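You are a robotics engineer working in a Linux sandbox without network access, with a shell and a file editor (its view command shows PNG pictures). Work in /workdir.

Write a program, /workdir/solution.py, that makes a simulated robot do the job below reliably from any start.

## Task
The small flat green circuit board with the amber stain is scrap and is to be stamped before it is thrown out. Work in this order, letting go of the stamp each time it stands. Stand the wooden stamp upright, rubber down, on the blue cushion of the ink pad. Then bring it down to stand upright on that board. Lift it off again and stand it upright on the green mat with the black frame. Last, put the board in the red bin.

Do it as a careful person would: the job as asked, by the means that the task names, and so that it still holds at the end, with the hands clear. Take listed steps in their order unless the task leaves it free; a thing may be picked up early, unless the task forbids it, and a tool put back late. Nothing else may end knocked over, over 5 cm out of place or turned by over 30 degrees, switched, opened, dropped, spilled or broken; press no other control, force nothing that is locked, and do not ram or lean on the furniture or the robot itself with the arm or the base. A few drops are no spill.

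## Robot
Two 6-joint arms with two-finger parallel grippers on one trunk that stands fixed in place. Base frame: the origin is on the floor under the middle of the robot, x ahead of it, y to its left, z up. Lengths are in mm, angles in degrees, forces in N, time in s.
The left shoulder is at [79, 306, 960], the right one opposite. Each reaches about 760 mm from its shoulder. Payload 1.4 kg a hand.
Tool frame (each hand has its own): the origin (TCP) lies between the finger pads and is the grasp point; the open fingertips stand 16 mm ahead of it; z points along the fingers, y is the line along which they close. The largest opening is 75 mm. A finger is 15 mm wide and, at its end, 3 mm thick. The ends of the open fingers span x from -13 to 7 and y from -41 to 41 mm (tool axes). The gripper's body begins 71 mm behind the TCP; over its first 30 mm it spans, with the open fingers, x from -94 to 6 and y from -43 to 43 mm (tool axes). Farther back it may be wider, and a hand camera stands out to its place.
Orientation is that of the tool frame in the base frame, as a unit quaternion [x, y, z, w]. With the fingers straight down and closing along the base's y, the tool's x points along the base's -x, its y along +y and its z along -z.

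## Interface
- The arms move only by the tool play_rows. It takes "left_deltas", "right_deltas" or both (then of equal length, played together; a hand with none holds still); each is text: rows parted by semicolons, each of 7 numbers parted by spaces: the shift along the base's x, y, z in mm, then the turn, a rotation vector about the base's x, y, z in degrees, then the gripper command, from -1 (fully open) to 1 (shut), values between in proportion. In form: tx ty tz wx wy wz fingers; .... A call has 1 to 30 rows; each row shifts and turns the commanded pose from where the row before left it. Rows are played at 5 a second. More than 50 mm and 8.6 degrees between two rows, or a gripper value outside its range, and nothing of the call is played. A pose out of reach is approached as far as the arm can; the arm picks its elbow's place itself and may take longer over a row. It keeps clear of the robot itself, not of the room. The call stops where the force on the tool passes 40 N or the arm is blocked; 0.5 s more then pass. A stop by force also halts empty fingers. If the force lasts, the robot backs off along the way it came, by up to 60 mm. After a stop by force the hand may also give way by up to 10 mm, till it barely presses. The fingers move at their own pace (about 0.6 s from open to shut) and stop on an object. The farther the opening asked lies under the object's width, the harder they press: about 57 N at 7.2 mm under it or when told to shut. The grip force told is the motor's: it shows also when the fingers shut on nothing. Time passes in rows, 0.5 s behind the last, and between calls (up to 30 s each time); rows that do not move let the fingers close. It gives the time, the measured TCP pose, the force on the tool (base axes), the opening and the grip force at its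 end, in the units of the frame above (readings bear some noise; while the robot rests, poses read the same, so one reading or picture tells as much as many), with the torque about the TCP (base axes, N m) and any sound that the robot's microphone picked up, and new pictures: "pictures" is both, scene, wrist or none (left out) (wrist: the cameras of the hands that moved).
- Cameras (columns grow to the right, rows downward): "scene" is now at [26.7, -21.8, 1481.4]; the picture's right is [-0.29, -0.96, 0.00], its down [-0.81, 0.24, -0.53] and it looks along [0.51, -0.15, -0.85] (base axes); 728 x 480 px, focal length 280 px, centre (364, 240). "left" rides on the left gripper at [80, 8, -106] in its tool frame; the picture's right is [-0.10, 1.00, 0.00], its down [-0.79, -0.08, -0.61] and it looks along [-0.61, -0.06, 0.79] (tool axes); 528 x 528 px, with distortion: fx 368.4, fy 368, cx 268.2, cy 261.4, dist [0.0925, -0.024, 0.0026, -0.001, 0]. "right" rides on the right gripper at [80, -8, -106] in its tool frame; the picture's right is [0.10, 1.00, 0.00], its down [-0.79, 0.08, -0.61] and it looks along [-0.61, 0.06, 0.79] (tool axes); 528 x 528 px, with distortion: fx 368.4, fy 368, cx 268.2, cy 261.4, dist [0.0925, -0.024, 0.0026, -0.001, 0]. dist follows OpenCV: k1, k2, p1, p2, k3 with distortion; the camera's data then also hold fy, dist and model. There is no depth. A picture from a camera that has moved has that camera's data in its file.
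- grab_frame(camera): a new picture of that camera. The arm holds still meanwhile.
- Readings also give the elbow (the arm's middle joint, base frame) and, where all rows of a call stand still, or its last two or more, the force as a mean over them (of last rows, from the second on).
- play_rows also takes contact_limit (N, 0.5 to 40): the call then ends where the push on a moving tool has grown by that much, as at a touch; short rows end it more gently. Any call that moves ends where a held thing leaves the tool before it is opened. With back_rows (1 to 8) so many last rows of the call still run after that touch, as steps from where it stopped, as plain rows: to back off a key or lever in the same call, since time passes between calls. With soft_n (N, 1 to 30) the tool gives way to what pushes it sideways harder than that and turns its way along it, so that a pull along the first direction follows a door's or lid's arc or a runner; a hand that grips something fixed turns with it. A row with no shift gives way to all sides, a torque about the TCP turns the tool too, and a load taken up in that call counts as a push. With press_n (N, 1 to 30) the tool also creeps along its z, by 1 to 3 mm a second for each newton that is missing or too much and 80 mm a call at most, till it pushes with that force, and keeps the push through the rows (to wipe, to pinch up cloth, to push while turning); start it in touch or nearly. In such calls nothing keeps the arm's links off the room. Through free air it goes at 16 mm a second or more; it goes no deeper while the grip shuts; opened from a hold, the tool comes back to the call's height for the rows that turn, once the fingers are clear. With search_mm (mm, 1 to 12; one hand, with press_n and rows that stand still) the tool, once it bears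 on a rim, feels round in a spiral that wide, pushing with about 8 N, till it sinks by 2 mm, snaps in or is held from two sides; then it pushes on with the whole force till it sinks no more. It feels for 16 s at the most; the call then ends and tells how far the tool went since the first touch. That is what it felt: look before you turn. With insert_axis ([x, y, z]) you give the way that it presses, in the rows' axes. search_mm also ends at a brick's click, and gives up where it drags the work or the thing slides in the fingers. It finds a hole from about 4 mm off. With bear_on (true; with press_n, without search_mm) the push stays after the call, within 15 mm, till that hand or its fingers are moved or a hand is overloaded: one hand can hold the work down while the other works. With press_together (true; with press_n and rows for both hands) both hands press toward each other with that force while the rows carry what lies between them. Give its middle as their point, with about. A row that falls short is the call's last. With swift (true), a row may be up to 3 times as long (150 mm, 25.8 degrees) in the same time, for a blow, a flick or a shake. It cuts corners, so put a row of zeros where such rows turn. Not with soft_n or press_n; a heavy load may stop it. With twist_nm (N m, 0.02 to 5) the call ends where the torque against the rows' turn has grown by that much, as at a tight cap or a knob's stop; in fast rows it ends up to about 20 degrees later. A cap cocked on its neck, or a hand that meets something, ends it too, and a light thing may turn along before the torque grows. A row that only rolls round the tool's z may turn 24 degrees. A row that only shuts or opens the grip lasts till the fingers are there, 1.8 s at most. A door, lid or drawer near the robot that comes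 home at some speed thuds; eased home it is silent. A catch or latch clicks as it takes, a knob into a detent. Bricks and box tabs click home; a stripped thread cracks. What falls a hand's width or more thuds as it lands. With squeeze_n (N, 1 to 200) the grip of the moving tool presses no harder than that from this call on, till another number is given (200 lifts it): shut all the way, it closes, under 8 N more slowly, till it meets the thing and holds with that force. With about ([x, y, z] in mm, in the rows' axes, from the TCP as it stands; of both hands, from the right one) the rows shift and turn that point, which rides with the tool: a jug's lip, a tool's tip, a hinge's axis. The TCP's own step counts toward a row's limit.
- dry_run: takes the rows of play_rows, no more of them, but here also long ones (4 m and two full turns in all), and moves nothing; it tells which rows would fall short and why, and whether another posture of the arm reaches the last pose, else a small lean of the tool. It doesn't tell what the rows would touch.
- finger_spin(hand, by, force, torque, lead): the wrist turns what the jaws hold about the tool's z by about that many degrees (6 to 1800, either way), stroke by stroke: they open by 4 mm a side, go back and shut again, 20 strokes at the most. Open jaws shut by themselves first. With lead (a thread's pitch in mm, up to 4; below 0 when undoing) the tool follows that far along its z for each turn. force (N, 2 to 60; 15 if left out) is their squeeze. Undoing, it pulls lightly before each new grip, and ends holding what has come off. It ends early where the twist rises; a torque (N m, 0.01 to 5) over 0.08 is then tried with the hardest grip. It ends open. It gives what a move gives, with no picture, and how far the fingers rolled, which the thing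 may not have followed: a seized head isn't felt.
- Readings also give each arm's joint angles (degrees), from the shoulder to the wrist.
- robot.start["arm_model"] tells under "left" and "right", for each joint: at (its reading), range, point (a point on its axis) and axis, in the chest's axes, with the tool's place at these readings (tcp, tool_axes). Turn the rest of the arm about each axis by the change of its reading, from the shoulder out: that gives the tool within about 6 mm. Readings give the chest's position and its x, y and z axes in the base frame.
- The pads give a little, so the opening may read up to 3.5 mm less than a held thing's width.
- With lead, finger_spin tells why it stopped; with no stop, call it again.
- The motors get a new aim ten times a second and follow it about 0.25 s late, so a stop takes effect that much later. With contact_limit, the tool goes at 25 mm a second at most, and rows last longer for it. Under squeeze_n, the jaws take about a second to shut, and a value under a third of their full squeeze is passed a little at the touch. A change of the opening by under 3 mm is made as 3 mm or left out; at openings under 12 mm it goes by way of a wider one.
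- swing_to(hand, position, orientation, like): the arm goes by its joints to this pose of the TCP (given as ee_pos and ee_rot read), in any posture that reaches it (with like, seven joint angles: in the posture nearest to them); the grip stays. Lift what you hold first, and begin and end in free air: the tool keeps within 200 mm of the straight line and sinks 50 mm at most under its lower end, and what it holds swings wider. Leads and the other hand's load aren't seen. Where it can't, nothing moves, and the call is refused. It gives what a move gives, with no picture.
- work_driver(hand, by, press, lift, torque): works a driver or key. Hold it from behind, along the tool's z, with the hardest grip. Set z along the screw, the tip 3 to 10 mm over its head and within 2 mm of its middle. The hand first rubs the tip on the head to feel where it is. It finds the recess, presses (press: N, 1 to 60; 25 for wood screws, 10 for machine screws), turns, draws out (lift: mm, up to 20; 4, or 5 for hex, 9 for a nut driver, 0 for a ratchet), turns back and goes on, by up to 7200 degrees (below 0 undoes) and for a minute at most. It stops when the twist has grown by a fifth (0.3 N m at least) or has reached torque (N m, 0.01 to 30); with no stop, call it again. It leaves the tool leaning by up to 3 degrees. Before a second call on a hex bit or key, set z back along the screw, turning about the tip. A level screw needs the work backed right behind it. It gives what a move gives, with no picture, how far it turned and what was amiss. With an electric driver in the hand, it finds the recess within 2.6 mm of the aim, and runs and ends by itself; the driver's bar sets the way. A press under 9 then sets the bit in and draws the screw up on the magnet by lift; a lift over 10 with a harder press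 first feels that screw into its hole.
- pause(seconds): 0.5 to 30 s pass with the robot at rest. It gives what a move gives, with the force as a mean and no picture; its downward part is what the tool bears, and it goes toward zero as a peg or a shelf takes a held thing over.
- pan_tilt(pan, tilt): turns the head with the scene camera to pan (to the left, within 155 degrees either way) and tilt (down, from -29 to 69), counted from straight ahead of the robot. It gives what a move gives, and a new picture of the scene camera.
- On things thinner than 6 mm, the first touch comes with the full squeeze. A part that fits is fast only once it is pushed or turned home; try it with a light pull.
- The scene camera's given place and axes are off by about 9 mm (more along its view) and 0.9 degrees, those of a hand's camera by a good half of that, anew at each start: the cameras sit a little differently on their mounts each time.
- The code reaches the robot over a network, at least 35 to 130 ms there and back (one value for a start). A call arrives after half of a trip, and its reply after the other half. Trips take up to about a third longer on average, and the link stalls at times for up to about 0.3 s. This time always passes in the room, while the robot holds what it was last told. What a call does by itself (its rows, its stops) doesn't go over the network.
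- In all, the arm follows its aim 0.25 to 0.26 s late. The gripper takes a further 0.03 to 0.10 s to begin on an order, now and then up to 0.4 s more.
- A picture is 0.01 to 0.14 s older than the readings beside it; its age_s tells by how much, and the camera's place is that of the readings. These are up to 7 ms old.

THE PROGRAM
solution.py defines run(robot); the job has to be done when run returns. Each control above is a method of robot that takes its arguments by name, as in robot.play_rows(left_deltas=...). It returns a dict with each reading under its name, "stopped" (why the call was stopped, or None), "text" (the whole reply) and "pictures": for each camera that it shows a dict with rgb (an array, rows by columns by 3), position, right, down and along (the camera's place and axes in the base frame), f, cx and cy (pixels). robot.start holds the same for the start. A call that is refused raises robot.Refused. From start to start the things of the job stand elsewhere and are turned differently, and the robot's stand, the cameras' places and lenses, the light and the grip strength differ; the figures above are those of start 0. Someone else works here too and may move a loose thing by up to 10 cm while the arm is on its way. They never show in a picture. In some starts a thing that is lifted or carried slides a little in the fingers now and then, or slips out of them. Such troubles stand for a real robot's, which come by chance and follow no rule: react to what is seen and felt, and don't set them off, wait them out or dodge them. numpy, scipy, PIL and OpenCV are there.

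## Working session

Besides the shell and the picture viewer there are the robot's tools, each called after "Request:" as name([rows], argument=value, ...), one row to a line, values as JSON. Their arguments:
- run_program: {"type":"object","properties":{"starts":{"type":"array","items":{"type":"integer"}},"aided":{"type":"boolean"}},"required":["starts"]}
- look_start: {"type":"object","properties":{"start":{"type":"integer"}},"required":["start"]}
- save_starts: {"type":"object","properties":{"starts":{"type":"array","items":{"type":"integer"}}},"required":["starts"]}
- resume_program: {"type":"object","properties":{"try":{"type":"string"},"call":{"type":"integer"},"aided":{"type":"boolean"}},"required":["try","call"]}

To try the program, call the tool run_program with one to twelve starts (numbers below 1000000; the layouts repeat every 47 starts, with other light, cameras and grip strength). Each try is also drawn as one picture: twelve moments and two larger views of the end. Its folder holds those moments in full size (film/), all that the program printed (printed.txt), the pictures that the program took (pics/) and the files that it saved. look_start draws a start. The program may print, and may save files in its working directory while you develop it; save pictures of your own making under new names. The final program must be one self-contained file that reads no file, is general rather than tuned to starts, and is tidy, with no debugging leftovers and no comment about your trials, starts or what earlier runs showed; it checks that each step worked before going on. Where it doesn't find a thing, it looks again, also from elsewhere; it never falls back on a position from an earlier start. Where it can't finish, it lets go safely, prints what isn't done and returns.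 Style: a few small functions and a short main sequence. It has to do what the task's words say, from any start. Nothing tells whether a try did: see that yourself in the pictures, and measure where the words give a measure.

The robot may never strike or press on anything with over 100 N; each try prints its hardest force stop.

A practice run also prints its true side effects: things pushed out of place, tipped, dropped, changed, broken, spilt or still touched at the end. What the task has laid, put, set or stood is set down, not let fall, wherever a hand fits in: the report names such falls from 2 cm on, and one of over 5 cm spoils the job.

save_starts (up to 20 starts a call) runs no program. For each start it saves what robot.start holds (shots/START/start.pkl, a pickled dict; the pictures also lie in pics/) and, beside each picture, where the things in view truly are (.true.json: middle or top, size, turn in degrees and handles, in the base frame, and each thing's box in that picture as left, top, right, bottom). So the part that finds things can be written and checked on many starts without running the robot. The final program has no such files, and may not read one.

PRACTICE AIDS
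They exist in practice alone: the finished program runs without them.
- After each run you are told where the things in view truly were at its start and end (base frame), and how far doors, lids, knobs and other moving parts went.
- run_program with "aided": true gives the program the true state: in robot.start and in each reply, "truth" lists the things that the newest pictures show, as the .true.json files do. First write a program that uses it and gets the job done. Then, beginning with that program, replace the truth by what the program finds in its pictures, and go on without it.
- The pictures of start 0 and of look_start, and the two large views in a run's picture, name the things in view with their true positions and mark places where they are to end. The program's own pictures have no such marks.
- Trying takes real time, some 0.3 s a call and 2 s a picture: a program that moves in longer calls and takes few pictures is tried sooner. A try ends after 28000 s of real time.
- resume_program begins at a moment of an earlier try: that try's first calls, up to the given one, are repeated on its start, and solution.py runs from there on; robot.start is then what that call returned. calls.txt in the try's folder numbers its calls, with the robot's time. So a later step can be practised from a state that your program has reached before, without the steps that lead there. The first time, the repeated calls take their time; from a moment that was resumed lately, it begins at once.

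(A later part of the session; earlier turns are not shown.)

```bash
cd /workdir && wc -l src/*.py && cat src/a_geom.py src/b_see.py
```

```text
  139 src/a_geom.py
  269 src/b_see.py
  351 src/c_arm.py
  127 src/d_stamp.py
  217 src/e_board.py
   23 src/f_run.py
   74 src/z_debug.py
 1200 total
"""Stamp the scrap board and put it in the red bin. Lengths in mm, angles in degrees."""
from contextlib import suppress
from itertools import islice, product

import cv2
import numpy as np
from scipy.ndimage import binary_dilation, map_coordinates
from scipy.optimize import least_squares
from scipy.spatial.transform import Rotation

inv, norm = np.linalg.inv, np.linalg.norm
BENCH = 885.0
OPEN = 75.0


class Trouble(Exception):
    """A step did not work out; the job takes a new look and tries it again."""


# ---------------------------------------------------------------- poses: 4 x 4 matrices, or arrays of them

def shift(x=0.0, y=0.0, z=0.0):
    v = np.stack(np.broadcast_arrays(x, y, z), -1)
    T = np.tile(np.eye(4), v.shape[:-1] + (1, 1))
    T[..., :3, 3] = v
    return T


def turn(x=0.0, y=0.0, z=0.0):
    """The pose of a rotation vector."""
    v = np.stack(np.broadcast_arrays(x, y, z), -1)
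    T = np.tile(np.eye(4), v.shape[:-1] + (1, 1))
    T[..., :3, :3] = Rotation.from_rotvec(v.reshape(-1, 3), degrees=True).as_matrix().reshape(v.shape + (3,))
    return T


def aim(azimuth, tilt):
    """Fingers down and closing level, then tilted forward toward the azimuth; the camera trails behind."""
    return turn(z=azimuth) @ turn(y=180 - np.asarray(tilt))


def nudged(T, d):
    """T shifted by d[:3] and turned about its own origin by d[3:], both in base axes."""
    out = turn(*d[3:]) @ T
    out[..., :3, 3] = T[:3, 3] + np.transpose(d[:3])
    return out


def step(A, B):
    """The nudge that takes pose A to pose B."""
    return np.r_[B[:3, 3] - A[:3, 3], Rotation.from_matrix(B[:3, :3] @ A[:3, :3].T).as_rotvec(degrees=True)]


def apply(T, points):
    return np.asarray(points, float) @ np.swapaxes(T[..., :3, :3], -1, -2) + T[..., None, :3, 3]


def yaw_of(T):
    return np.degrees(np.arctan2(T[..., 1, 0], T[..., 0, 0]))


def lean_of(T):
    return np.degrees(np.arccos(T[..., 2, 2].clip(-1, 1)))


def wrap(angle, period=360):
    return (angle + period / 2) % period - period / 2


def distance(A, B):
    return norm(A[..., :2, 3] - B[..., :2, 3], axis=-1)


def agree(A, B, reach, angle=10):
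    """Whether a thing seen at A, if seen at all, is still where it was at B."""
    return A is not None and distance(A, B) < reach and abs(wrap(yaw_of(A) - yaw_of(B))) < angle


def risk(margin, scale):
    """A cost that is 1 where a margin is used up, and dies away as it grows."""
    return np.exp(np.clip(-margin / scale, -50, 50))


def grid(*axes):
    """All combinations of the axes' values, as one array for each axis."""
    return np.array(list(product(*axes)), float).T


# ---------------------------------------------------------------- shapes: lists of convex parts

def box(xs, ys, zs):
    return grid(xs, ys, zs).T


def rounded(length, width, low, high, r=2.5):
    return np.vstack([box((-x, x), (-y, y), (low + dz, high - dz))
                      for x, y, dz in ((length - r, width - r, 0), (length, width - r, r), (length - r, width, r))])


def lathe(*profile):
    a = np.radians(np.arange(0, 360, 20))
    return np.vstack([np.c_[r * np.cos(a), r * np.sin(a), z + 0 * a] for r, z in profile])


SHAPES = {
    'cushion': [box((-50.2, 50.2), (-31.2, 31.2), (14,))],
    'board': [box((-80, 80), (-50, 50), (2.4, 4))],
    'mat': [box((-120, 120), (-90, 90), (0, 3))],
    'bin': [np.vstack([box((-78, 78), (-49, 49), (0,)), box((-78,), (-49, 49), (30,)),
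                       box((-19, 78), (-49, 49), (44,))]),
            box((-19, 85), (-53, 53), (41.6, 44))],
    'stamp': [rounded(31.2, 15.2, 10, 17.3),
              lathe((8.8, 17), (7, 36)),
              lathe((7, 36), (10.8, 48), (15, 56), (16, 63), (12.3, 72.4), (0, 78.8))],
}
# The stamp's wood reaches further down only till it is inked, and a white label covers most of one long side.
BLOCK = rounded(31.2, 15.6, 4, 17.3)
LABEL = box((-26, 26), (16,), (0, 15))
# Where the stamp may stand on a thing: half length, half width, height. On the mat, that is inside its frame.
SURFACES = {'cushion': (50, 31, 14), 'board': (80, 50, 4), 'mat': (82, 52, 3)}
# Hue range, least saturation, and the mix of channels that falls off at the thing's outline.
COLOURS = {
    'stamp': (12, 35, 0.2, (1, 0, -1)),
    'cushion': (205, 240, 0.25, (-1, 0, 1)),
    'board': (37, 157, 0.15, (0, 1, -1)),
    'mat': (157, 195, 0.14, (-1, 1, 0)),
    'bin': (-15, 12, 0.30, (1, -1, 0)),
}
# The stamp stands, lies on a long side, or lies on one end of its block.
STAMP_RESTS = [np.eye(4), shift(z=16) @ turn(x=90), shift(z=30) @ turn(y=104)]


def hand_shape(opening):
    """The two fingers and the gripper's body, in the tool frame."""
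    finger = np.array([(6, 0, 16), (-2, 0, 16), (6, 3, 16), (-14, 0, 3), (7, 21, -50), (7, 0, -70),
                       (-75, 0, -60), (-75, 18, -70), (7, 21, -70)], float) + (0, opening / 2, 0)
    return [finger, finger * (1, -1, 1), box((-94, 8), (-50, 50), (-100, -61))]


# ---------------------------------------------------------------- seeing

EDGE_TRIM = 3.0


class Eye:
    """What has been learnt about a camera's pose error: a twist and a height, with their covariance."""

    def __init__(self, twist, height):
        self.error = np.zeros(4)
        self.cov = np.diag([twist, twist, twist, height]) ** 2.0

    def true(self, read, more=0.0):
        e = self.error + more
        return shift(z=e[3]) @ read @ turn(*e[:3])

    def read(self, true):
        return shift(z=-self.error[3]) @ true @ turn(*-self.error[:3])


class View:
    """A picture, white-balanced on the bench, from a camera at `mount` on a carrier read at `carrier`."""

    def __init__(self, picture, eye, carrier=None, mount=np.eye(4)):
        self.eye, self.mount, self.close = eye, mount, carrier is not None
        self.carrier = camera_pose(picture) if carrier is None else carrier
        self.K = np.array([[picture['f'], 0, picture['cx']], [0, picture.get('fy', picture['f']), picture['cy']],
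                           [0, 0, 1]])
        self.dist = np.array(picture.get('dist', np.zeros(5)), float)
        rgb = cv2.GaussianBlur(picture['rgb'].astype(np.float32), (0, 0), 0.7)
        pale = rgb[rgb.min(2) >= 0.7 * rgb.max(2)]
        self.rgb = rgb / np.median(pale[pale.sum(1) >= 0.75 * np.percentile(pale.sum(1), 97)], 0).clip(1)
        self.hsv = cv2.cvtColor(self.rgb, cv2.COLOR_RGB2HSV)
        self.hidden = np.ones(rgb.shape[:2], bool)
        self.hidden[3:-3, 3:-3] = False

    def pose(self, more=0.0):
        return self.eye.true(self.carrier, more) @ self.mount

    def pixels(self, points):
        p = apply(inv(self.pose()), points)
        xy = p[:, :2] / p[:, 2:].clip(5)
        r2 = (xy ** 2).sum(1, keepdims=True).clip(0, 1.5)
        xy = xy * (1 + self.dist[0] * r2 + self.dist[1] * r2 ** 2)
        return xy * self.K.diagonal()[:2] + self.K[:2, 2]

    def rays(self, pixels):
        """Pixels as points on the undistorted image plane at distance 1."""
        return cv2.undistortPoints(np.reshape(pixels, (-1, 1, 2)).astype(float), self.K, self.dist)[:, 0]

    def at_height(self, pixel, z):
        T = self.pose()
        ray = T[:3, :3] @ np.r_[self.rays(pixel)[0], 1]
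        return T[:3, 3] + ray * (z - T[2, 3]) / min(ray[2], -0.01)

    def draw(self, shape, T, grow=0):
        mask = np.zeros(self.hidden.shape, np.uint8)
        for part in shape:
            hull = cv2.convexHull((self.pixels(apply(T, part)) * 8).clip(-1e5, 1e5).astype(np.int32))
            cv2.fillConvexPoly(mask, hull, 1, shift=3)
        return cv2.dilate(mask, np.ones((2 * grow + 1,) * 2)) > 0

    def coloured(self, name):
        low, high, saturation, _ = COLOURS[name]
        h, s, v = cv2.split(self.hsv)
        if name == 'stamp':  # shaded wood takes on the green of what it stands on; bright yellow is the stain
            high, s = np.where(v < 0.7, 54, high), s * (s < 0.78)
        mask = ((h - low) % 360 < high - low) & (s > saturation) & (s * v > 0.08)
        return cv2.medianBlur(mask.astype(np.uint8), 3) > 0 if name == 'stamp' else cv2.morphologyEx(mask.astype(np.uint8), cv2.MORPH_OPEN, np.ones((3, 3))) > 0


def camera_pose(picture):
    T = shift(*picture['position'])
    T[:3, :3] = Rotation.from_matrix(np.c_[picture['right'], picture['down'], picture['along']]).as_matrix()
    return T


def outline(view, name, mask):
    """The mask filled in, and rays through its visible outline, set to a fraction of a pixel."""
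    disc = cv2.getStructuringElement(cv2.MORPH_ELLIPSE, (2 * int(mask.sum() ** 0.5 / 7) + 1,) * 2)
    closed = cv2.morphologyEx(mask.astype(np.uint8), cv2.MORPH_CLOSE, disc) if name == 'stamp' else mask
    contours = cv2.findContours(closed.astype(np.uint8), cv2.RETR_EXTERNAL, cv2.CHAIN_APPROX_NONE)[0]
    if name != 'stamp':
        contours = [cv2.convexHull(np.vstack(contours))]
    filled = cv2.drawContours(np.zeros(mask.shape, np.uint8), contours, -1, 1, -1)
    p = np.vstack(cv2.findContours(filled, cv2.RETR_EXTERNAL, cv2.CHAIN_APPROX_NONE)[0])[:, 0]
    p = p[(cv2.dilate(mask.astype(np.uint8), np.ones((3, 3))) > view.hidden)[p[:, 1], p[:, 0]]]
    p = p[::len(p) // 200 + 1]
    smooth = cv2.GaussianBlur(filled.astype(np.float32), (0, 0), 2)
    n = -np.stack(np.gradient(smooth)[::-1], -1)[p[:, 1], p[:, 0]]
    n /= norm(n, axis=1, keepdims=True) + 1e-9
    s = np.arange(-3, 3.6, 0.5)
    line = p[:, None] + n[:, None] * s[:, None]
    profile = map_coordinates(view.rgb @ COLOURS[name][3], line.transpose(2, 0, 1)[::-1], order=1, mode='nearest')
    fall = (-np.diff(profile)).clip(0) ** 2
    p = p + n * (fall @ (s[1:] - 0.25) / (fall.sum(1) + 1e-9))[:, None]
    sharpness = fall.max(1, initial=0) ** 0.5
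    p = p[sharpness > max(0.009, 0.5 * (name == 'stamp') * np.percentile(np.r_[sharpness, 0], 75))]
    return filled > 0, view.rays(p) if len(p) >= 20 else None


def outline_gaps(shape, T, rays):
    """How far outside of the shape's silhouette each ray passes; T is the shape's pose from the camera."""
    gaps = []
    for part in shape:
        p = apply(T, part)
        p = p[:, :2] / p[:, 2:].clip(5)
        hull = p[cv2.convexHull(p.astype(np.float32), returnPoints=False)[:, 0]]
        side = np.roll(hull, -1, 0) - hull
        n = side[:, ::-1] * (1, -1) / (norm(side, axis=1, keepdims=True) + 1e-12)
        gaps.append((rays @ n.T - (hull * n).sum(1)).max(1))
    return np.min(gaps, 0)


def fit(view, name, rays, start, spread, learn=False, first=(0, 0, 0), rough=0.2):
    """The pose near `start` whose silhouette follows the rays, its cost, and what it teaches about the camera."""
    root = np.linalg.cholesky(inv(view.eye.cov)).T
    focal, fixed = view.K[0, 0], inv(view.pose())
    x = np.r_[first, np.zeros(7 if learn else 3)]

    def residuals(x, soft, weight):
        T = (inv(view.pose(x[6:])) if learn else fixed) @ nudged(start, x[:6])
        gaps = outline_gaps(SHAPES[name], T, rays)
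        if name == 'stamp':
            for other in (np.minimum(gaps, outline_gaps([BLOCK], T, rays)),
                          outline_gaps([LABEL * (1, np.sign(inv(T)[1, 3]), 1)], T, rays)):
                gaps = np.where(abs(other) < abs(gaps), other, gaps)
        gaps = np.sign(gaps) * soft * np.sqrt(np.log1p((gaps * focal / soft) ** 2) * weight / len(rays))
        if not learn:
            return np.r_[gaps, x / spread]
        # No picture shows the camera's twist about the vertical, so that is held near zero.
        return np.r_[gaps, x[:6] / spread, root @ x[6:], view.carrier[2, :3] @ (view.eye.error + x[6:])[:3] / 2.5]

    for stage in ((rough * focal * norm(rays.std(0)) + 3, 2), (3, 10), (1, 40)):
        result = least_squares(residuals, x, args=stage, x_scale=3.0, max_nfev=30, ftol=1e-4)
        x = result.x
    lesson = (x[6:], inv(result.jac.T @ result.jac)[6:, 6:]) if learn else (0.0, view.eye.cov)
    view.cost = result.cost
    return nudged(start, x[:6]), result.cost, lesson


def overlap(view, name, T, mask):
    model, shown = view.draw(SHAPES[name], T), ~view.hidden
    return (model & mask & shown).sum() / max(((model | mask) & shown).sum(), 1)


def patches(view, name, height, near, within):
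    """Masks of the thing's colour that may be the thing, each with the spot on the bench where it lies."""
    size = np.ptp(np.vstack(SHAPES[name]), axis=0)
    _, labels, stats, centres = cv2.connectedComponentsWithStats(view.coloured(name).astype(np.uint8))
    spots = {i: view.at_height(centres[i], height + size[2] / 2) for i in np.argsort(-stats[:, 4])
             if i and stats[i, 4] >= 12}
    spots = {i: spot for i, spot in spots.items() if (abs(spot[:2] - near) < within).all()}
    while spots:
        first, spot = next(iter(spots.items()))
        group = [i for i in spots if norm(spots[i] - spot) < 0.6 * size.max() + 35]
        mask = np.isin(labels, group)
        spots = {i: s for i, s in spots.items() if i not in group}
        full = (view.draw(SHAPES[name], shift(*spot[:2], height)) & ~view.hidden).sum()
        if 0.2 * full < mask.sum() < 2.2 * full:
            yield mask, view.at_height(np.argwhere(mask).mean(0)[::-1], height + size[2] / 2)


def trial_poses(name, spot, height):
    """Ways in which the thing may rest with its middle over the spot."""
    rests = STAMP_RESTS if name == 'stamp' else [np.eye(4)]
    middle = np.vstack(SHAPES[name])[:, 2].max() * 0.45
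    for rest in rests:
        for yaw in range(0, 360 if name == 'bin' or rest[2, 3] else 180, 20):
            yield shift(*spot[:2], height) @ turn(z=yaw) @ shift(*-rest[:2, 2] * middle) @ rest


def find(view, name, guess=None, height=BENCH):
    """The pose of a thing at rest, anywhere on the bench or near the guess; None where it isn't seen."""
    near, within = ((595, 0), (305, 720)) if guess is None else (guess[:2, 3], 220)
    spread = np.array([60, 60, 5, 3, 3, 60] if name == 'stamp' else [60, 60, 0.5, 0.2, 0.2, 60])
    found = []
    for mask, spot in patches(view, name, height, near, within):
        mask, rays = outline(view, name, mask)
        if rays is None:
            continue
        starts = sorted(trial_poses(name, spot, height), key=lambda T: -overlap(view, name, T, mask))
        starts = starts[:4 if name in ('stamp', 'bin') else 2] + ([] if guess is None else [guess])
        fits = [fit(view, name, rays, start, spread, view.close and name != 'stamp') for start in starts]
        T, view.cost, lesson = min(fits, key=lambda f: f[1] + (0 if guess is None else distance(f[0], guess) / 15))
        found.append((overlap(view, name, view.pose() @ inv(view.pose(lesson[0])) @ T, mask), T, lesson))
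    score, T, lesson = max(found, key=lambda f: f[0], default=(0, None, None))
    view.last = score
    if score < (0.75 if view.close and name != 'stamp' else 0.55):
        return None
    view.eye.error, view.eye.cov = view.eye.error + lesson[0], lesson[1]
    if guess is not None and name != 'bin' and (T[:3, 0] @ guess[:3, 0]) < 0:
        T = T @ turn(z=180)
    return T


def offset(view, name, T, mask):
    """The shift that gives the thing's silhouette about the middle and the size of the mask."""
    model = view.draw(SHAPES[name], T) & ~view.hidden
    depth = apply(inv(view.pose()) @ T, np.vstack(SHAPES[name]))[:, 2].mean()
    old, new = (np.r_[view.rays(np.argwhere(m).mean(0)[::-1])[0], 1] * depth for m in (model, mask & ~view.hidden))
    return view.pose()[:3, :3] @ (new * np.clip(model.sum() / mask.sum(), 0.6, 1.6) ** 0.5 - old)


def track(view, name, guess, spread):
    """The pose of a thing that should be within `spread` of the guess; None where it isn't."""
    coloured, expected = view.coloured(name) & ~view.hidden, view.draw(SHAPES[name], guess, int(view.K[0, 0] / 25))
    labels = cv2.connectedComponents(coloured.astype(np.uint8))[1]
    hits = np.bincount(labels[coloured & expected], minlength=1)
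    if hits.max() < 20 or (expected & ~view.hidden).sum() < 20:
        return None
    mask, rays = outline(view, name, np.isin(labels, np.flatnonzero(hits > 0.03 * hits.max())))
    if rays is None:
        return None
    fits = [fit(view, name, rays, guess, np.array(spread), first=first, rough=rough)
            for first, rough in product(((0, 0, 0), offset(view, name, guess, mask)), (0, 0.2))]
    T, view.cost, _ = min(fits, key=lambda f: f[1])
    view.last = overlap(view, name, T, mask)
    return T if overlap(view, name, T, mask) > 0.55 else None


def bare_bench(view):
    """Where the picture shows the pale top of the bench."""
    bare = (view.hsv[..., 1] < 0.17) & (view.hsv[..., 2] > 0.62)
    return cv2.morphologyEx(bare.astype(np.uint8), cv2.MORPH_CLOSE, np.ones((3, 3))) > 0


def sample(view, image, x, y):
    """The image's values at these places on the bench; nan where they are out of sight."""
    points = np.stack(np.broadcast_arrays(x, y, BENCH), -1)
    pixels = view.pixels(points.reshape(-1, 3))
    values = map_coordinates(np.where(view.hidden, np.nan, image), pixels.T[::-1], order=1, cval=np.nan)
    return values.reshape(points.shape[:-1])


def front_edge(view, xs, ys):
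    """The x of the bench's front edge, at those of the ys where bare bench is seen to begin behind its dark trim."""
    light = sample(view, view.hsv[..., 2], xs, ys[:, None])
    bare = sample(view, bare_bench(view), xs, ys[:, None]) > 0.5
    begins = np.array([bare[:, i + 2:i + 14].all(1) & (light[:, i - 8:i - 2] < 0.55).any(1) & ~bare[:, i - 2]
                       for i in range(8, len(xs) - 14)]).T
    edges = np.full(len(ys), np.nan)
    for row in np.flatnonzero(begins.any(1)):
        i = begins[row].argmax() + 8
        edges[row] = xs[i - 2 + np.nan_to_num(np.diff(light[row, i - 2:i + 8])).argmax()] - EDGE_TRIM
    return edges[np.isfinite(edges)]


def camera_mount(views):
    """A hand camera's true place on its gripper, from where the two dark fingertips show in its pictures."""
    view, tips = views[0], np.array([(4.5, -39, 16), (4.5, 39, 16)])
    dark = np.all([(v.hsv[..., 2] < 0.55) & (np.ptp(v.rgb, axis=2) < 0.12) for v in views], 0)
    seen = []
    for u, v in view.pixels(apply(view.eye.true(view.carrier), tips)).astype(int):
        labels = cv2.connectedComponents(dark[v - 35:v + 35, u - 35:u + 35].astype(np.uint8))[1]
        rows, columns = np.nonzero(labels == np.bincount(labels[-1], minlength=2)[1:].argmax() + 1)
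        if len(rows) == 0 or rows.min() == 0:
            return None
        seen.append((u - 35 + columns[rows < rows.min() + 4].mean(), v - 35 + rows.min()))

    def gaps(d):
        p = apply(inv(shift(*d) @ view.mount), tips)
        return np.r_[(p[:, :2] / p[:, 2:] - view.rays(seen)).ravel() * view.K[0, 0], d / 6]

    result = least_squares(gaps, np.zeros(3))
    view.last = result.x, result.cost, np.array(seen).ravel()
    return shift(*result.x) @ view.mount if result.cost < 6 else None
```

```bash
cd /workdir && cat src/c_arm.py src/d_stamp.py
```

```text
# ---------------------------------------------------------------- moving

class Ground:
    """How high things stand on the bench, judged from where the head's camera sees it bare."""
    XS, YS = np.arange(2.5, 1000, 5), np.arange(-897.5, 900, 5)

    def __init__(self, view, things):
        edges = front_edge(view, np.arange(230, 520, 1.5), np.arange(-400.0, 400, 10))
        if len(edges) < 10:
            raise Trouble('the edge of the bench is not seen')
        self.edge, self.stamp = np.percentile(edges, 30), None
        heights = np.where(bare_bench(view), 0.0, 45.0)
        for name, height in (('cushion', 17), ('mat', 10), ('board', 5), ('stamp', 0)):
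            if name in things:
                shape = [box((-58, 58), (-112, 112), (0, 16))] if name == 'cushion' else SHAPES[name]
                heights[view.draw(shape, things[name], 4) & (heights > 0)] = height
        heights = np.nan_to_num(sample(view, heights, self.XS[:, None], self.YS), nan=45)
        heights[self.XS < self.edge + 12] = 0
        self.heights = cv2.dilate(cv2.erode(heights, np.ones((3, 3))), np.ones((7, 7)))

    def clearance(self, poses, points):
        """How far the lowest of the points stays above whatever is under it, for each pose."""
        x, y, z = np.moveaxis(apply(poses, points), -1, 0)
        top = self.heights[(x / 5).astype(int).clip(0, len(self.XS) - 1),
                           ((y + 900) / 5).astype(int).clip(0, len(self.YS) - 1)]
        top = BENCH + np.where(x < self.edge - 6, -60, top)
        if self.stamp is not None:
            near = np.hypot(x - self.stamp[0, 3], y - self.stamp[1, 3]) < 45
            top = np.where(near, self.stamp[2, 3] + 80, top)
        return (z - top).min(-1)


JOINT_RANGES = np.array([(-140, 140), (-88, 118), (22, 175), (-88, 88), (-88, 88), (-118, 118)])
WRIST_TO_TCP = shift(44, 0, 166.2)
FINGERS = np.vstack([box((-4, 6), (-41, 41), (16,)), box((-28, 7), (-47, 47), (-15,))])
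GRIPPER = np.vstack([box((-94, -44, 8), (-52, 0, 52), (-60, -110, -170)), box((70, 98), (-20, 20), (-104, -128))])
HAND = np.vstack([FINGERS, GRIPPER])


class Arm:
    """One arm. Poses are true ones, as far as its camera has told; `read` and `command` are the motors' own."""

    def __init__(self, robot, name):
        self.robot, self.name, self.reply = robot, name, robot.start
        self.side = 1 if name == 'left' else -1
        self.shoulder = shift(60, 300 * self.side, 960)
        self.command, self.bias = self.read(), np.zeros(6)
        self.eye, self.mount = Eye(2.5, 6), inv(self.read()) @ camera_pose(robot.start['pictures'][name])
        self.opening, self.calibrated, self.last_look = OPEN, False, self.joints(self.read())
        self.load, self.way_back = np.zeros((0, 3)), []

    def read(self):
        T = shift(*self.reply[self.name + '_ee_pos'])
        T[:3, :3] = Rotation.from_quat(self.reply[self.name + '_ee_rot']).as_matrix()
        return T

    def pose(self):
        return self.eye.true(self.read())

    def width(self):
        return self.reply[self.name + '_grip_width']

    def forward(self, joints):
        q = np.moveaxis(joints, -1, 0)
        return (self.shoulder @ turn(z=q[0]) @ shift(x=20) @ turn(y=q[1]) @ shift(z=264) @ turn(y=q[2])
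                @ shift(-60, 0, 245) @ turn(y=q[3]) @ shift(z=74) @ turn(x=q[4]) @ turn(z=q[5]) @ WRIST_TO_TCP)

    def joints(self, poses):
        """Joint angles for the poses; beyond reach the elbow's angle runs on out of its range."""
        wrist = inv(self.shoulder) @ poses @ inv(WRIST_TO_TCP)
        yaw = np.arctan2(wrist[..., 1, 3], wrist[..., 0, 3])
        M = turn(z=-np.degrees(yaw)) @ wrist
        pitch = (np.arctan2(M[..., 0, 2], M[..., 2, 2]) + np.pi / 4) % (2 * np.pi) - np.pi / 4
        r, z = M[..., 0, 3] - 20 - 74 * np.sin(pitch), M[..., 2, 3] - 74 * np.cos(pitch)
        upper, fore, offset = 264, np.hypot(60, 245), np.arctan2(60, 245)
        cosine = (r * r + z * z - upper ** 2 - fore ** 2) / (2 * upper * fore)
        bend = np.arccos(cosine.clip(-1, 1)) - (cosine - 1).clip(0)
        lean = np.arctan2(r, z) - np.arctan2(fore * np.sin(bend), upper + fore * np.cos(bend))
        return np.degrees(np.stack([yaw, lean, bend + offset, pitch - lean - bend - offset,
                                    np.arcsin(-M[..., 1, 2].clip(-1, 1)), np.arctan2(M[..., 1, 0], M[..., 1, 1])], -1))

    def ease(self, poses):
        """The least room that any joint has left at these poses."""
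        q = self.joints(self.eye.read(poses))
        room = np.minimum(q - JOINT_RANGES[:, 0], JOINT_RANGES[:, 1] - q)
        return (room * (1, 1, 0.5, 1, 1, 1)).min(-1)

    def play(self, commands, openings=None):
        """Plays commanded poses as rows, and one more that stands still."""
        openings = [self.opening] * len(commands) if openings is None else list(openings)
        rows = []
        for command, self.opening in zip([*commands, commands[-1]], openings + openings[-1:]):
            rows.append(' '.join(f'{v:.3f}' for v in (*step(self.command, command), 1 - 2 * self.opening / OPEN)))
            self.command = command
        for first in range(0, len(rows), 30):
            self.reply = self.robot.play_rows(**{self.name + '_deltas': ';'.join(rows[first:first + 30])})
            if self.reply['stopped'] or 'out of reach' in self.reply['text']:
                self.command, self.bias = self.read(), np.zeros(6)
                raise Trouble(f"the {self.name} arm stopped: {self.reply['stopped'] or 'out of reach'}")

    def follow(self, route, pace):
        """Follows closely spaced commanded poses, starting and ending gently, by `pace` mm a row at the most."""
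        turns = Rotation.from_matrix(route[1:, :3, :3] @ route[:-1, :3, :3].transpose(0, 2, 1)).magnitude()
        length = np.cumsum(np.maximum(norm(np.diff(route[:, :3, 3], axis=0), axis=1), 340 * turns))
        t = np.linspace(0, 1, int(1.5 * length[-1] / pace) + 2)[1:]
        self.play([*route[1 + np.searchsorted(length, length[-1] * (3 - 2 * t[:-1]) * t[:-1] ** 2)], route[-1]])

    def line(self, command):
        return nudged(self.command, np.outer(step(self.command, command), np.linspace(0, 1, 241)))

    def move(self, goal, pace=25):
        """Goes straight to a pose nearby."""
        self.follow(self.line(nudged(self.eye.read(goal), self.bias)), pace)

    def settle(self, goal, pace=25):
        """Goes straight to a pose nearby, and makes up for the sag and friction of the joints."""
        for _ in range(4):
            self.move(goal, pace)
            miss = step(self.read(), self.eye.read(goal))
            if norm(miss[:3]) < 2 and norm(miss[3:]) < 1:
                return
            self.bias = (self.bias + 0.9 * miss).clip((-15, -15, -20, -4, -4, -4), (15, 15, 20, 4, 4, 4))

    def travel(self, goal, ground):
        """Goes to a pose by the lowest way that clears the ground: straight if it can, else joint by joint."""
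        self.bias, line = np.zeros(6), self.line(self.eye.read(goal))
        t = np.linspace(0, 1, len(line))
        arch = np.minimum(1, 6 * np.minimum(t, 1 - t))
        a, b = self.joints(line[0]), self.joints(line[-1])
        routes = [shift(z=lift * arch) @ line for lift in (0, 15, 30, 50, 80)]
        routes += [self.forward(a + np.outer(t, b - a) - np.outer(arch, (0, lift, 0, 0, 0, 0)))
                   for lift in (0, 3, 6, 10, 15, 22)]

        def merit(route):
            ease = self.ease(self.eye.true(route))
            if ease.min() < min(1, ease[0], ease[-1]) - 0.1 or abs(np.diff(self.joints(route), axis=0)).max() > 4:
                return -np.inf
            room = ground.clearance(self.eye.true(route), np.vstack([HAND, self.load]))
            return min(0, (room + 3 - np.minimum(room[0] + 100 * t, room[-1] + 100 * (1 - t)).clip(max=24)).min())

        self.follow(max(routes, key=merit), 38)

    def touch_down(self, goal, push=8):
        """Lowers the hand to about `goal`, till it is held up `push` mm above its command. Gives the height there."""
        self.move(shift(z=10) @ goal, 10)
        free = self.read()[2, 3] - self.command[2, 3]
        for height in range(2, -40, -4):
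            before = self.read()[2, 3]
            self.move(shift(z=height) @ goal, 6)
            if self.read()[2, 3] - self.command[2, 3] > free + push and before - self.read()[2, 3] < 2:
                return self.pose()[2, 3] - goal[2, 3]
        raise Trouble('nothing was felt under the hand')

    def relax(self):
        """Stops pushing: the command comes back to where the hand is."""
        self.bias = np.zeros(6)
        self.follow(self.line(self.read()), 10)

    def grip(self, opening):
        self.play([self.command] * 6, np.interp(range(6), (-1, 3), (self.width(), opening)))
        if opening:
            self.load, self.way_back = np.zeros((0, 3)), []

    def let_go(self, ground):
        """Puts what the hand holds back where it was taken from, opens the hand and draws it away."""
        way = []
        with suppress(Trouble):
            if self.way_back:
                self.travel(shift(z=30) @ self.eye.true(self.way_back[0]), ground)
                self.follow(self.line(self.way_back[0]), 8)
                way = self.way_back[1:]
        self.grip(OPEN)
        if ground is not None and ground.clearance(self.pose(), HAND) < 60:
            for command in way or [shift(z=15) @ self.command @ shift(z=-60)]:
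                self.follow(self.line(command), 15)

    def look(self, at_load=False):
        """A view from the hand's camera. The more the posture has changed, the less its known error is trusted."""
        picture = self.robot.grab_frame(camera=self.name)['pictures'][self.name]
        change, self.last_look = norm(self.joints(self.read()) - self.last_look), self.joints(self.read())
        self.eye.cov = self.eye.cov + np.diag((0.3 + change / 40) * np.array([1, 1, 1, 4])) ** 2
        view = View(picture, self.eye, self.read(), self.mount)
        view.hidden |= view.draw(hand_shape(self.width()), self.pose(), 7 if self.calibrated else 16)
        if len(self.load) and not at_load:
            view.hidden |= view.draw([self.load], self.pose(), 10)
        return view

    def parked(self):
        return shift(190, 530 * self.side, 1080) @ aim(60 * self.side, 30)


def viewpoints(arm, ground, spot):
    """Poses from which the hand's camera looks down on a spot on the bench: the easiest first, each unlike the last."""
    azimuth, tilt, away = grid(range(-120, 121, 10), range(0, 61, 5), (125, 145, 170))
    poses = shift(*spot[:2], BENCH) @ aim(azimuth, tilt) @ shift(x=15, z=-away)
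    straight = np.degrees(np.arctan2(*(spot[:2] - arm.shoulder[:2, 3])[::-1]))
    cost = (risk(arm.ease(poses) - 4, 3) + risk(ground.clearance(poses, HAND) - 25, 6)
            + tilt / 150 + abs(azimuth - straight) / 600 + abs(away - 145) / 400)
    while cost.min() < 1.2:
        best = cost.argmin()
        yield poses[best]
        cost[abs(azimuth - azimuth[best]) < 25] = np.inf


def vantage(arm, ground, pose, points):
    """A pose near the given one and of the same bearing, from which the hand's camera has the points in plain view."""
    x, y, z = grid(range(-120, 121, 20), range(-120, 121, 20), (0, 25, 50))
    poses = shift(x, y, z) @ pose
    p = apply(inv(poses @ arm.mount), points)
    rays = p[..., :2] / p[..., 2:].clip(5)
    beyond = (abs(rays - (0, -0.15)) - (0.62, 0.47)).max(-1).clip(0).mean(-1)
    blinds = hand_shape(arm.width()) + [arm.load] * (len(arm.load) > 0)
    hidden = (outline_gaps(blinds, inv(arm.mount), rays.reshape(-1, 2)) < 0.05).reshape(len(poses), -1).mean(-1)
    return poses[(risk(arm.ease(poses) - 2, 3) + risk(ground.clearance(poses, np.vstack([HAND, arm.load])) - 22, 6)
                  + 6 * beyond + 2 * hidden + norm([x, y, z], axis=0) / 400).argmin()]


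class Job:
    """The robot, and what it last saw of the bench."""

    def __init__(self, robot):
        self.robot, self.things, self.ground, self.head_offset = robot, {}, None, np.zeros(3)
        self.arms = Arm(robot, 'left'), Arm(robot, 'right')

    def park(self, but=None):
        for arm in self.arms:
            if self.ground is None:
                arm.move(shift(*arm.pose()[:2, 3], max(1000, arm.pose()[2, 3])) @ aim(0, 5))
                arm.follow(arm.forward(np.linspace(arm.joints(arm.command), arm.joints(arm.parked()), 241)), 38)
            elif arm is not but and norm(step(arm.pose(), arm.parked())) > 40:
                arm.travel(arm.parked(), self.ground)

    def let_go(self):
        for arm in self.arms:
            with suppress(Trouble, self.robot.Refused):
                arm.let_go(self.ground)

    def head_view(self, pan=0, tilt=53):
        picture = self.robot.pan_tilt(pan=pan, tilt=tilt)['pictures']['scene']
        return View({**picture, 'position': picture['position'] + self.head_offset}, Eye(0.1, 0.1))

    def views(self):
        """Views of the bench: from the head, turned this way and that, and then from the hands, held high."""
        for pan, tilt in ((0, 53), (25, 50), (-25, 50), (0, 62), (0, 42)):
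            yield self.head_view(pan, tilt)
        for arm, y in product(self.arms, (450, 120)):
            self.park(but=arm)
            arm.travel(shift(self.ground.edge + 90, y * arm.side, BENCH + 170) @ aim(0, 10), self.ground)
            yield arm.look()

    def survey(self, *needed):
        """Moves the arms out of the way and finds the things, looking from elsewhere while one is missing."""
        self.park()
        self.things = {}
        for count, view in enumerate(self.views()):
            self.find_all(view)
            if count == 0:
                self.ground = Ground(view, self.things)
            self.ground.stamp = self.things.get('stamp')
            if all(name in self.things for name in needed):
                return self.park()
        raise Trouble('not seen: ' + ', '.join(name for name in needed if name not in self.things))

    def find_all(self, view):
        """Adds the things that are still missing. The stamp may hide a part of any, and the board one of the bin."""
        stamp, border = find(view, 'stamp'), view.hidden.copy()
        if stamp is not None:
            view.hidden |= view.draw([*SHAPES['stamp'], BLOCK], stamp, 2)
        for name in ('cushion', 'board', 'mat', 'bin'):
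            if name == 'bin':
                view.hidden |= binary_dilation(view.coloured('board'), iterations=2)
            if name not in self.things and (T := find(view, name)) is not None:
                self.things[name] = T
        view.hidden = border
        if stamp is not None and 'stamp' not in self.things:
            seen = track(view, 'stamp', shift(z=self.height_at(stamp) - BENCH) @ stamp, (30, 30, 2, 3, 3, 20))
            self.things['stamp'] = stamp if seen is None else seen

    def height_at(self, T):
        """The height of the surface under a pose."""
        for name, (length, width, height) in SURFACES.items():
            if name in self.things and (abs((inv(self.things[name]) @ T)[:2, 3]) < (length + 15, width + 15)).all():
                return BENCH + height
        return BENCH

    def sightings(self, arm, name):
        """Finds a thing with a hand's camera, from one side after another. Gives its pose and the view each time."""
        self.park(but=arm)
        seen = None
        for pose in viewpoints(arm, self.ground, self.things[name][:3, 3]):
            arm.travel(pose, self.ground)
            view = arm.look()
            if (T := find(view, name, self.things[name])) is not None:
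                self.things[name] = seen = T
                yield T, view
        if seen is None:
            raise Trouble(f'the {arm.name} hand does not see the {name}')

    def approach(self, arm, name, choose):
        """Brings the hand by sight to the first of the poses that choose(thing) gives in the thing's frame.

        The arm's error changes with its posture, so the thing is found anew with the hand turned as it will work:
        first from where it shows whole, then from the first pose. Gives the poses in the base frame.
        """
        for count in range(4):
            before = self.things[name]
            tools, corners = choose(before), apply(before, np.vstack(SHAPES[name]))
            points = (corners[:, None] + corners).reshape(-1, 3) / 2
            arm.travel(vantage(arm, self.ground, before @ tools[0], points), self.ground)
            far = find(arm.look(), name, before)
            if far is None:
                raise Trouble(f'the {name} is not where it was')
            self.things[name] = far
            if agree(far, before, 50, 15):
                arm.travel(far @ tools[0], self.ground)
                near = track(arm.look(), name, far, (6, 6, 4, 1, 1, 2))
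                if agree(near, far, 20):
                    return near @ tools
                if count and agree(far, before, 8):
                    return far @ tools
        raise Trouble(f'the {name} keeps moving')

    def calibrate(self, arm):
        """Learns where the hand's camera sits and how the hand truly leans, from a few looks at a flat thing.

        Gives that thing's name and the poses at which it was seen.
        """
        name = min(('cushion', 'board'), key=lambda n: distance(self.things[n], arm.shoulder) + 100 * (n != 'board')
                   if n in self.things else np.inf)
        views = []
        for pose in viewpoints(arm, self.ground, self.things[name][:3, 3]):
            arm.travel(pose, self.ground)
            views.append(arm.look())
            if len(views) >= 3 and (mount := camera_mount(views)) is not None:
                arm.mount, arm.calibrated = mount, True
                break
        for view in views:
            view.mount = arm.mount
        return name, [T for view in views if (T := find(view, name, self.things[name])) is not None]

    def align(self):
        """Corrects the place of the head's camera, so that it shows things where the left hand's camera does."""
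        self.survey('cushion', 'board')
        before, (name, seen) = self.things, self.calibrate(self.arms[0])
        self.survey(name)
        if not seen or not agree(self.things[name], before[name], 12):
            raise Trouble(f'the {name} is not where it was')
        self.head_offset[:2] += np.median(seen - before[name], 0)[:2, 3]
        print('  offset', self.head_offset)


# ---------------------------------------------------------------- the stamp

KNOB = shift(z=63)
RUBBER = box((-30, 30), (-15, 15), (0,))
BACK_OFF = shift(z=-80)
LIFT = shift(z=24)


def spare(name, places):
    """How far the rubber stays inside a thing's surface, for stamp poses in that thing's frame."""
    return (SURFACES[name][:2] - abs(apply(places, RUBBER)[..., :2])).min((-1, -2))


def places_on(name):
    """Upright poses of the stamp in a thing's frame, and the risk of missing its surface with each."""
    length, width, height = SURFACES[name]
    x, y, yaw = grid((-0.4, 0, 0.4), (-0.5, -0.25, 0, 0.25, 0.5), range(0, 360, 10))
    places = shift(x * length, y * width, height) @ turn(z=yaw)
    room = spare(name, places)
    return places[room > 7], (risk(room, 9) + np.hypot(x, y) / 4)[room > 7]


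def reach_risk(arm, ground, tools):
    """The risk of reaching the stamp with these tool poses: coming in along the fingers, and lifting it."""
    ease = np.min([arm.ease(T) for T in (tools, tools @ BACK_OFF, LIFT @ tools)], 0)
    room = np.min([ground.clearance(tools @ shift(z=back), GRIPPER) for back in (0, -40, -80)], 0)
    return risk(ease, 4) + risk(room, 8) + risk(apply(tools, FINGERS)[..., 2].min(-1) - BENCH, 3)


def plan_stamp(arms, ground, stamp, name, target):
    """The arm, and the grip on the knob, with which the stamp is best taken and stood on the target."""
    ground.stamp = None
    spin, tilt, shallow = grid(range(0, 360, 15), (*range(0, 71, 5), 73), (0, 1))
    grips = KNOB @ aim(spin, tilt) @ shift(3 - 4 * shallow, 0, 2 - 7 * shallow)
    places, misses = places_on(name)
    misses = misses + abs(wrap(yaw_of(target @ places) - yaw_of(stamp))) / 2000
    best = (8.0, None, None)
    for arm in arms:
        taking = reach_risk(arm, ground, stamp @ grips) + tilt / 400 + 0.15 * shallow
        for i in np.argsort(taking):
            if taking[i] < best[0]:
                cost = taking[i] + (reach_risk(arm, ground, target @ places @ grips[i]) + misses).min()
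                best = min(best, (cost, arm, grips[i]), key=lambda plan: plan[0])
    cost, arm, grip = best
    print('  plan', name, arm and arm.name, round(cost, 2), 'tilt', arm and round(180 - lean_of(grip)), arm and round((inv(grip) @ KNOB)[2, 3]))
    if arm is None:
        raise Trouble(f'no grip takes the stamp to the {name}')
    return arm, grip


def stamp_in_hand(arm, held):
    """The stamp's pose in the tool frame, as the hand's camera shows it: it may have slid since it was gripped."""
    if not 15 < arm.width() < 40:
        arm.way_back = []
        raise Trouble('the stamp is not in the hand')
    seen = track(arm.look(at_load=True), 'stamp', arm.pose() @ held, (6, 6, 6, 7, 7, 9))
    held = held if seen is None else inv(arm.pose()) @ seen
    arm.load = apply(held, np.vstack([RUBBER, box((-30, 30), (-15, 15), (17,)), box((-9, 9), (-9, 9), (62,))]))
    return held


def take_stamp(job, arm, grip):
    """Closes in on the knob by sight, grips it and lifts the stamp. Gives its pose in the tool frame."""
    stamp = job.things['stamp']
    goal = stamp @ grip
    arm.travel(goal @ BACK_OFF, job.ground)
    for back, leeway in ((-40, 50), (0, 15), (0, 12), (0, 12)):
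        seen = track(arm.look(), 'stamp', stamp, (30, 30, 8, 4, 4, 8))
        if not agree(seen, stamp, leeway, 20):
            raise Trouble('the stamp is not where it was')
        goal, stamp = shift(*(seen @ KNOB - stamp @ KNOB)[:3, 3]) @ goal, seen
        if norm(step(arm.pose(), goal)[:3]) < 2.5:
            break
        (arm.move if back else arm.settle)(goal @ shift(z=back))
    # The head's camera and the arm disagree about all things much as they do about the stamp.
    disagreement = shift(*(stamp - job.things['stamp'])[:2, 3])
    job.things = {name: disagreement @ T for name, T in job.things.items()}
    held = inv(arm.pose()) @ stamp
    arm.grip(0)
    arm.way_back, job.ground.stamp = [arm.command, arm.command @ BACK_OFF], None
    arm.move(LIFT @ goal, 12)
    return stamp_in_hand(arm, held)


def set_stamp(job, arm, name, held):
    """Brings the stamp over the target, sets it down by feel, lets go and backs off."""
    places, misses = places_on(name)

    def tools(target):
        place = places[(reach_risk(arm, job.ground, target @ places @ inv(held)) + misses).argmin()]
        print('  place', place[:2, 3], round(yaw_of(place)), 'spare', spare(name, place).round(), 'ease', arm.ease(target @ place @ inv(held)).round(1))
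        return shift(z=(35, 20, 0)) @ place @ inv(held)

    if name == 'mat':  # so far out the arm sags, and its camera rides too low to measure anything flat
        _, over, down = shift(z=8) @ job.things[name] @ tools(job.things[name])
        arm.travel(shift(z=15) @ over @ shift(z=-15), job.ground)
    else:
        _, over, down = job.approach(arm, name, tools)
    arm.settle(over)
    place, held = down @ held, stamp_in_hand(arm, held)
    print('  goal', place[:3, 3], 'touched at', arm.touch_down(place @ inv(held)))
    arm.relax()
    arm.grip(OPEN)
    job.ground.stamp = arm.pose() @ held
    arm.move(arm.pose() @ BACK_OFF)


def check_stamp(job, name):
    """Makes sure with the head's camera that the stamp stands upright on the named thing."""
    job.survey('stamp', name)
    stamp = job.things['stamp']
    print('  stands', name, 'spare', spare(name, inv(job.things[name]) @ stamp).round(1))
    if lean_of(stamp) > 15 or spare(name, inv(job.things[name]) @ stamp) < 2:
        raise Trouble(f'the stamp does not stand upright on the {name}')


def stand_stamp(job, name):
    """Takes the stamp from wherever it is and stands it on the named thing."""
    job.survey('stamp', name)
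    arm, grip = plan_stamp(job.arms, job.ground, job.things['stamp'], name, job.things[name])
    job.ground.stamp = job.things['stamp']
    if not arm.calibrated:
        job.calibrate(arm)
    set_stamp(job, arm, name, take_stamp(job, arm, grip))
    check_stamp(job, name)
```

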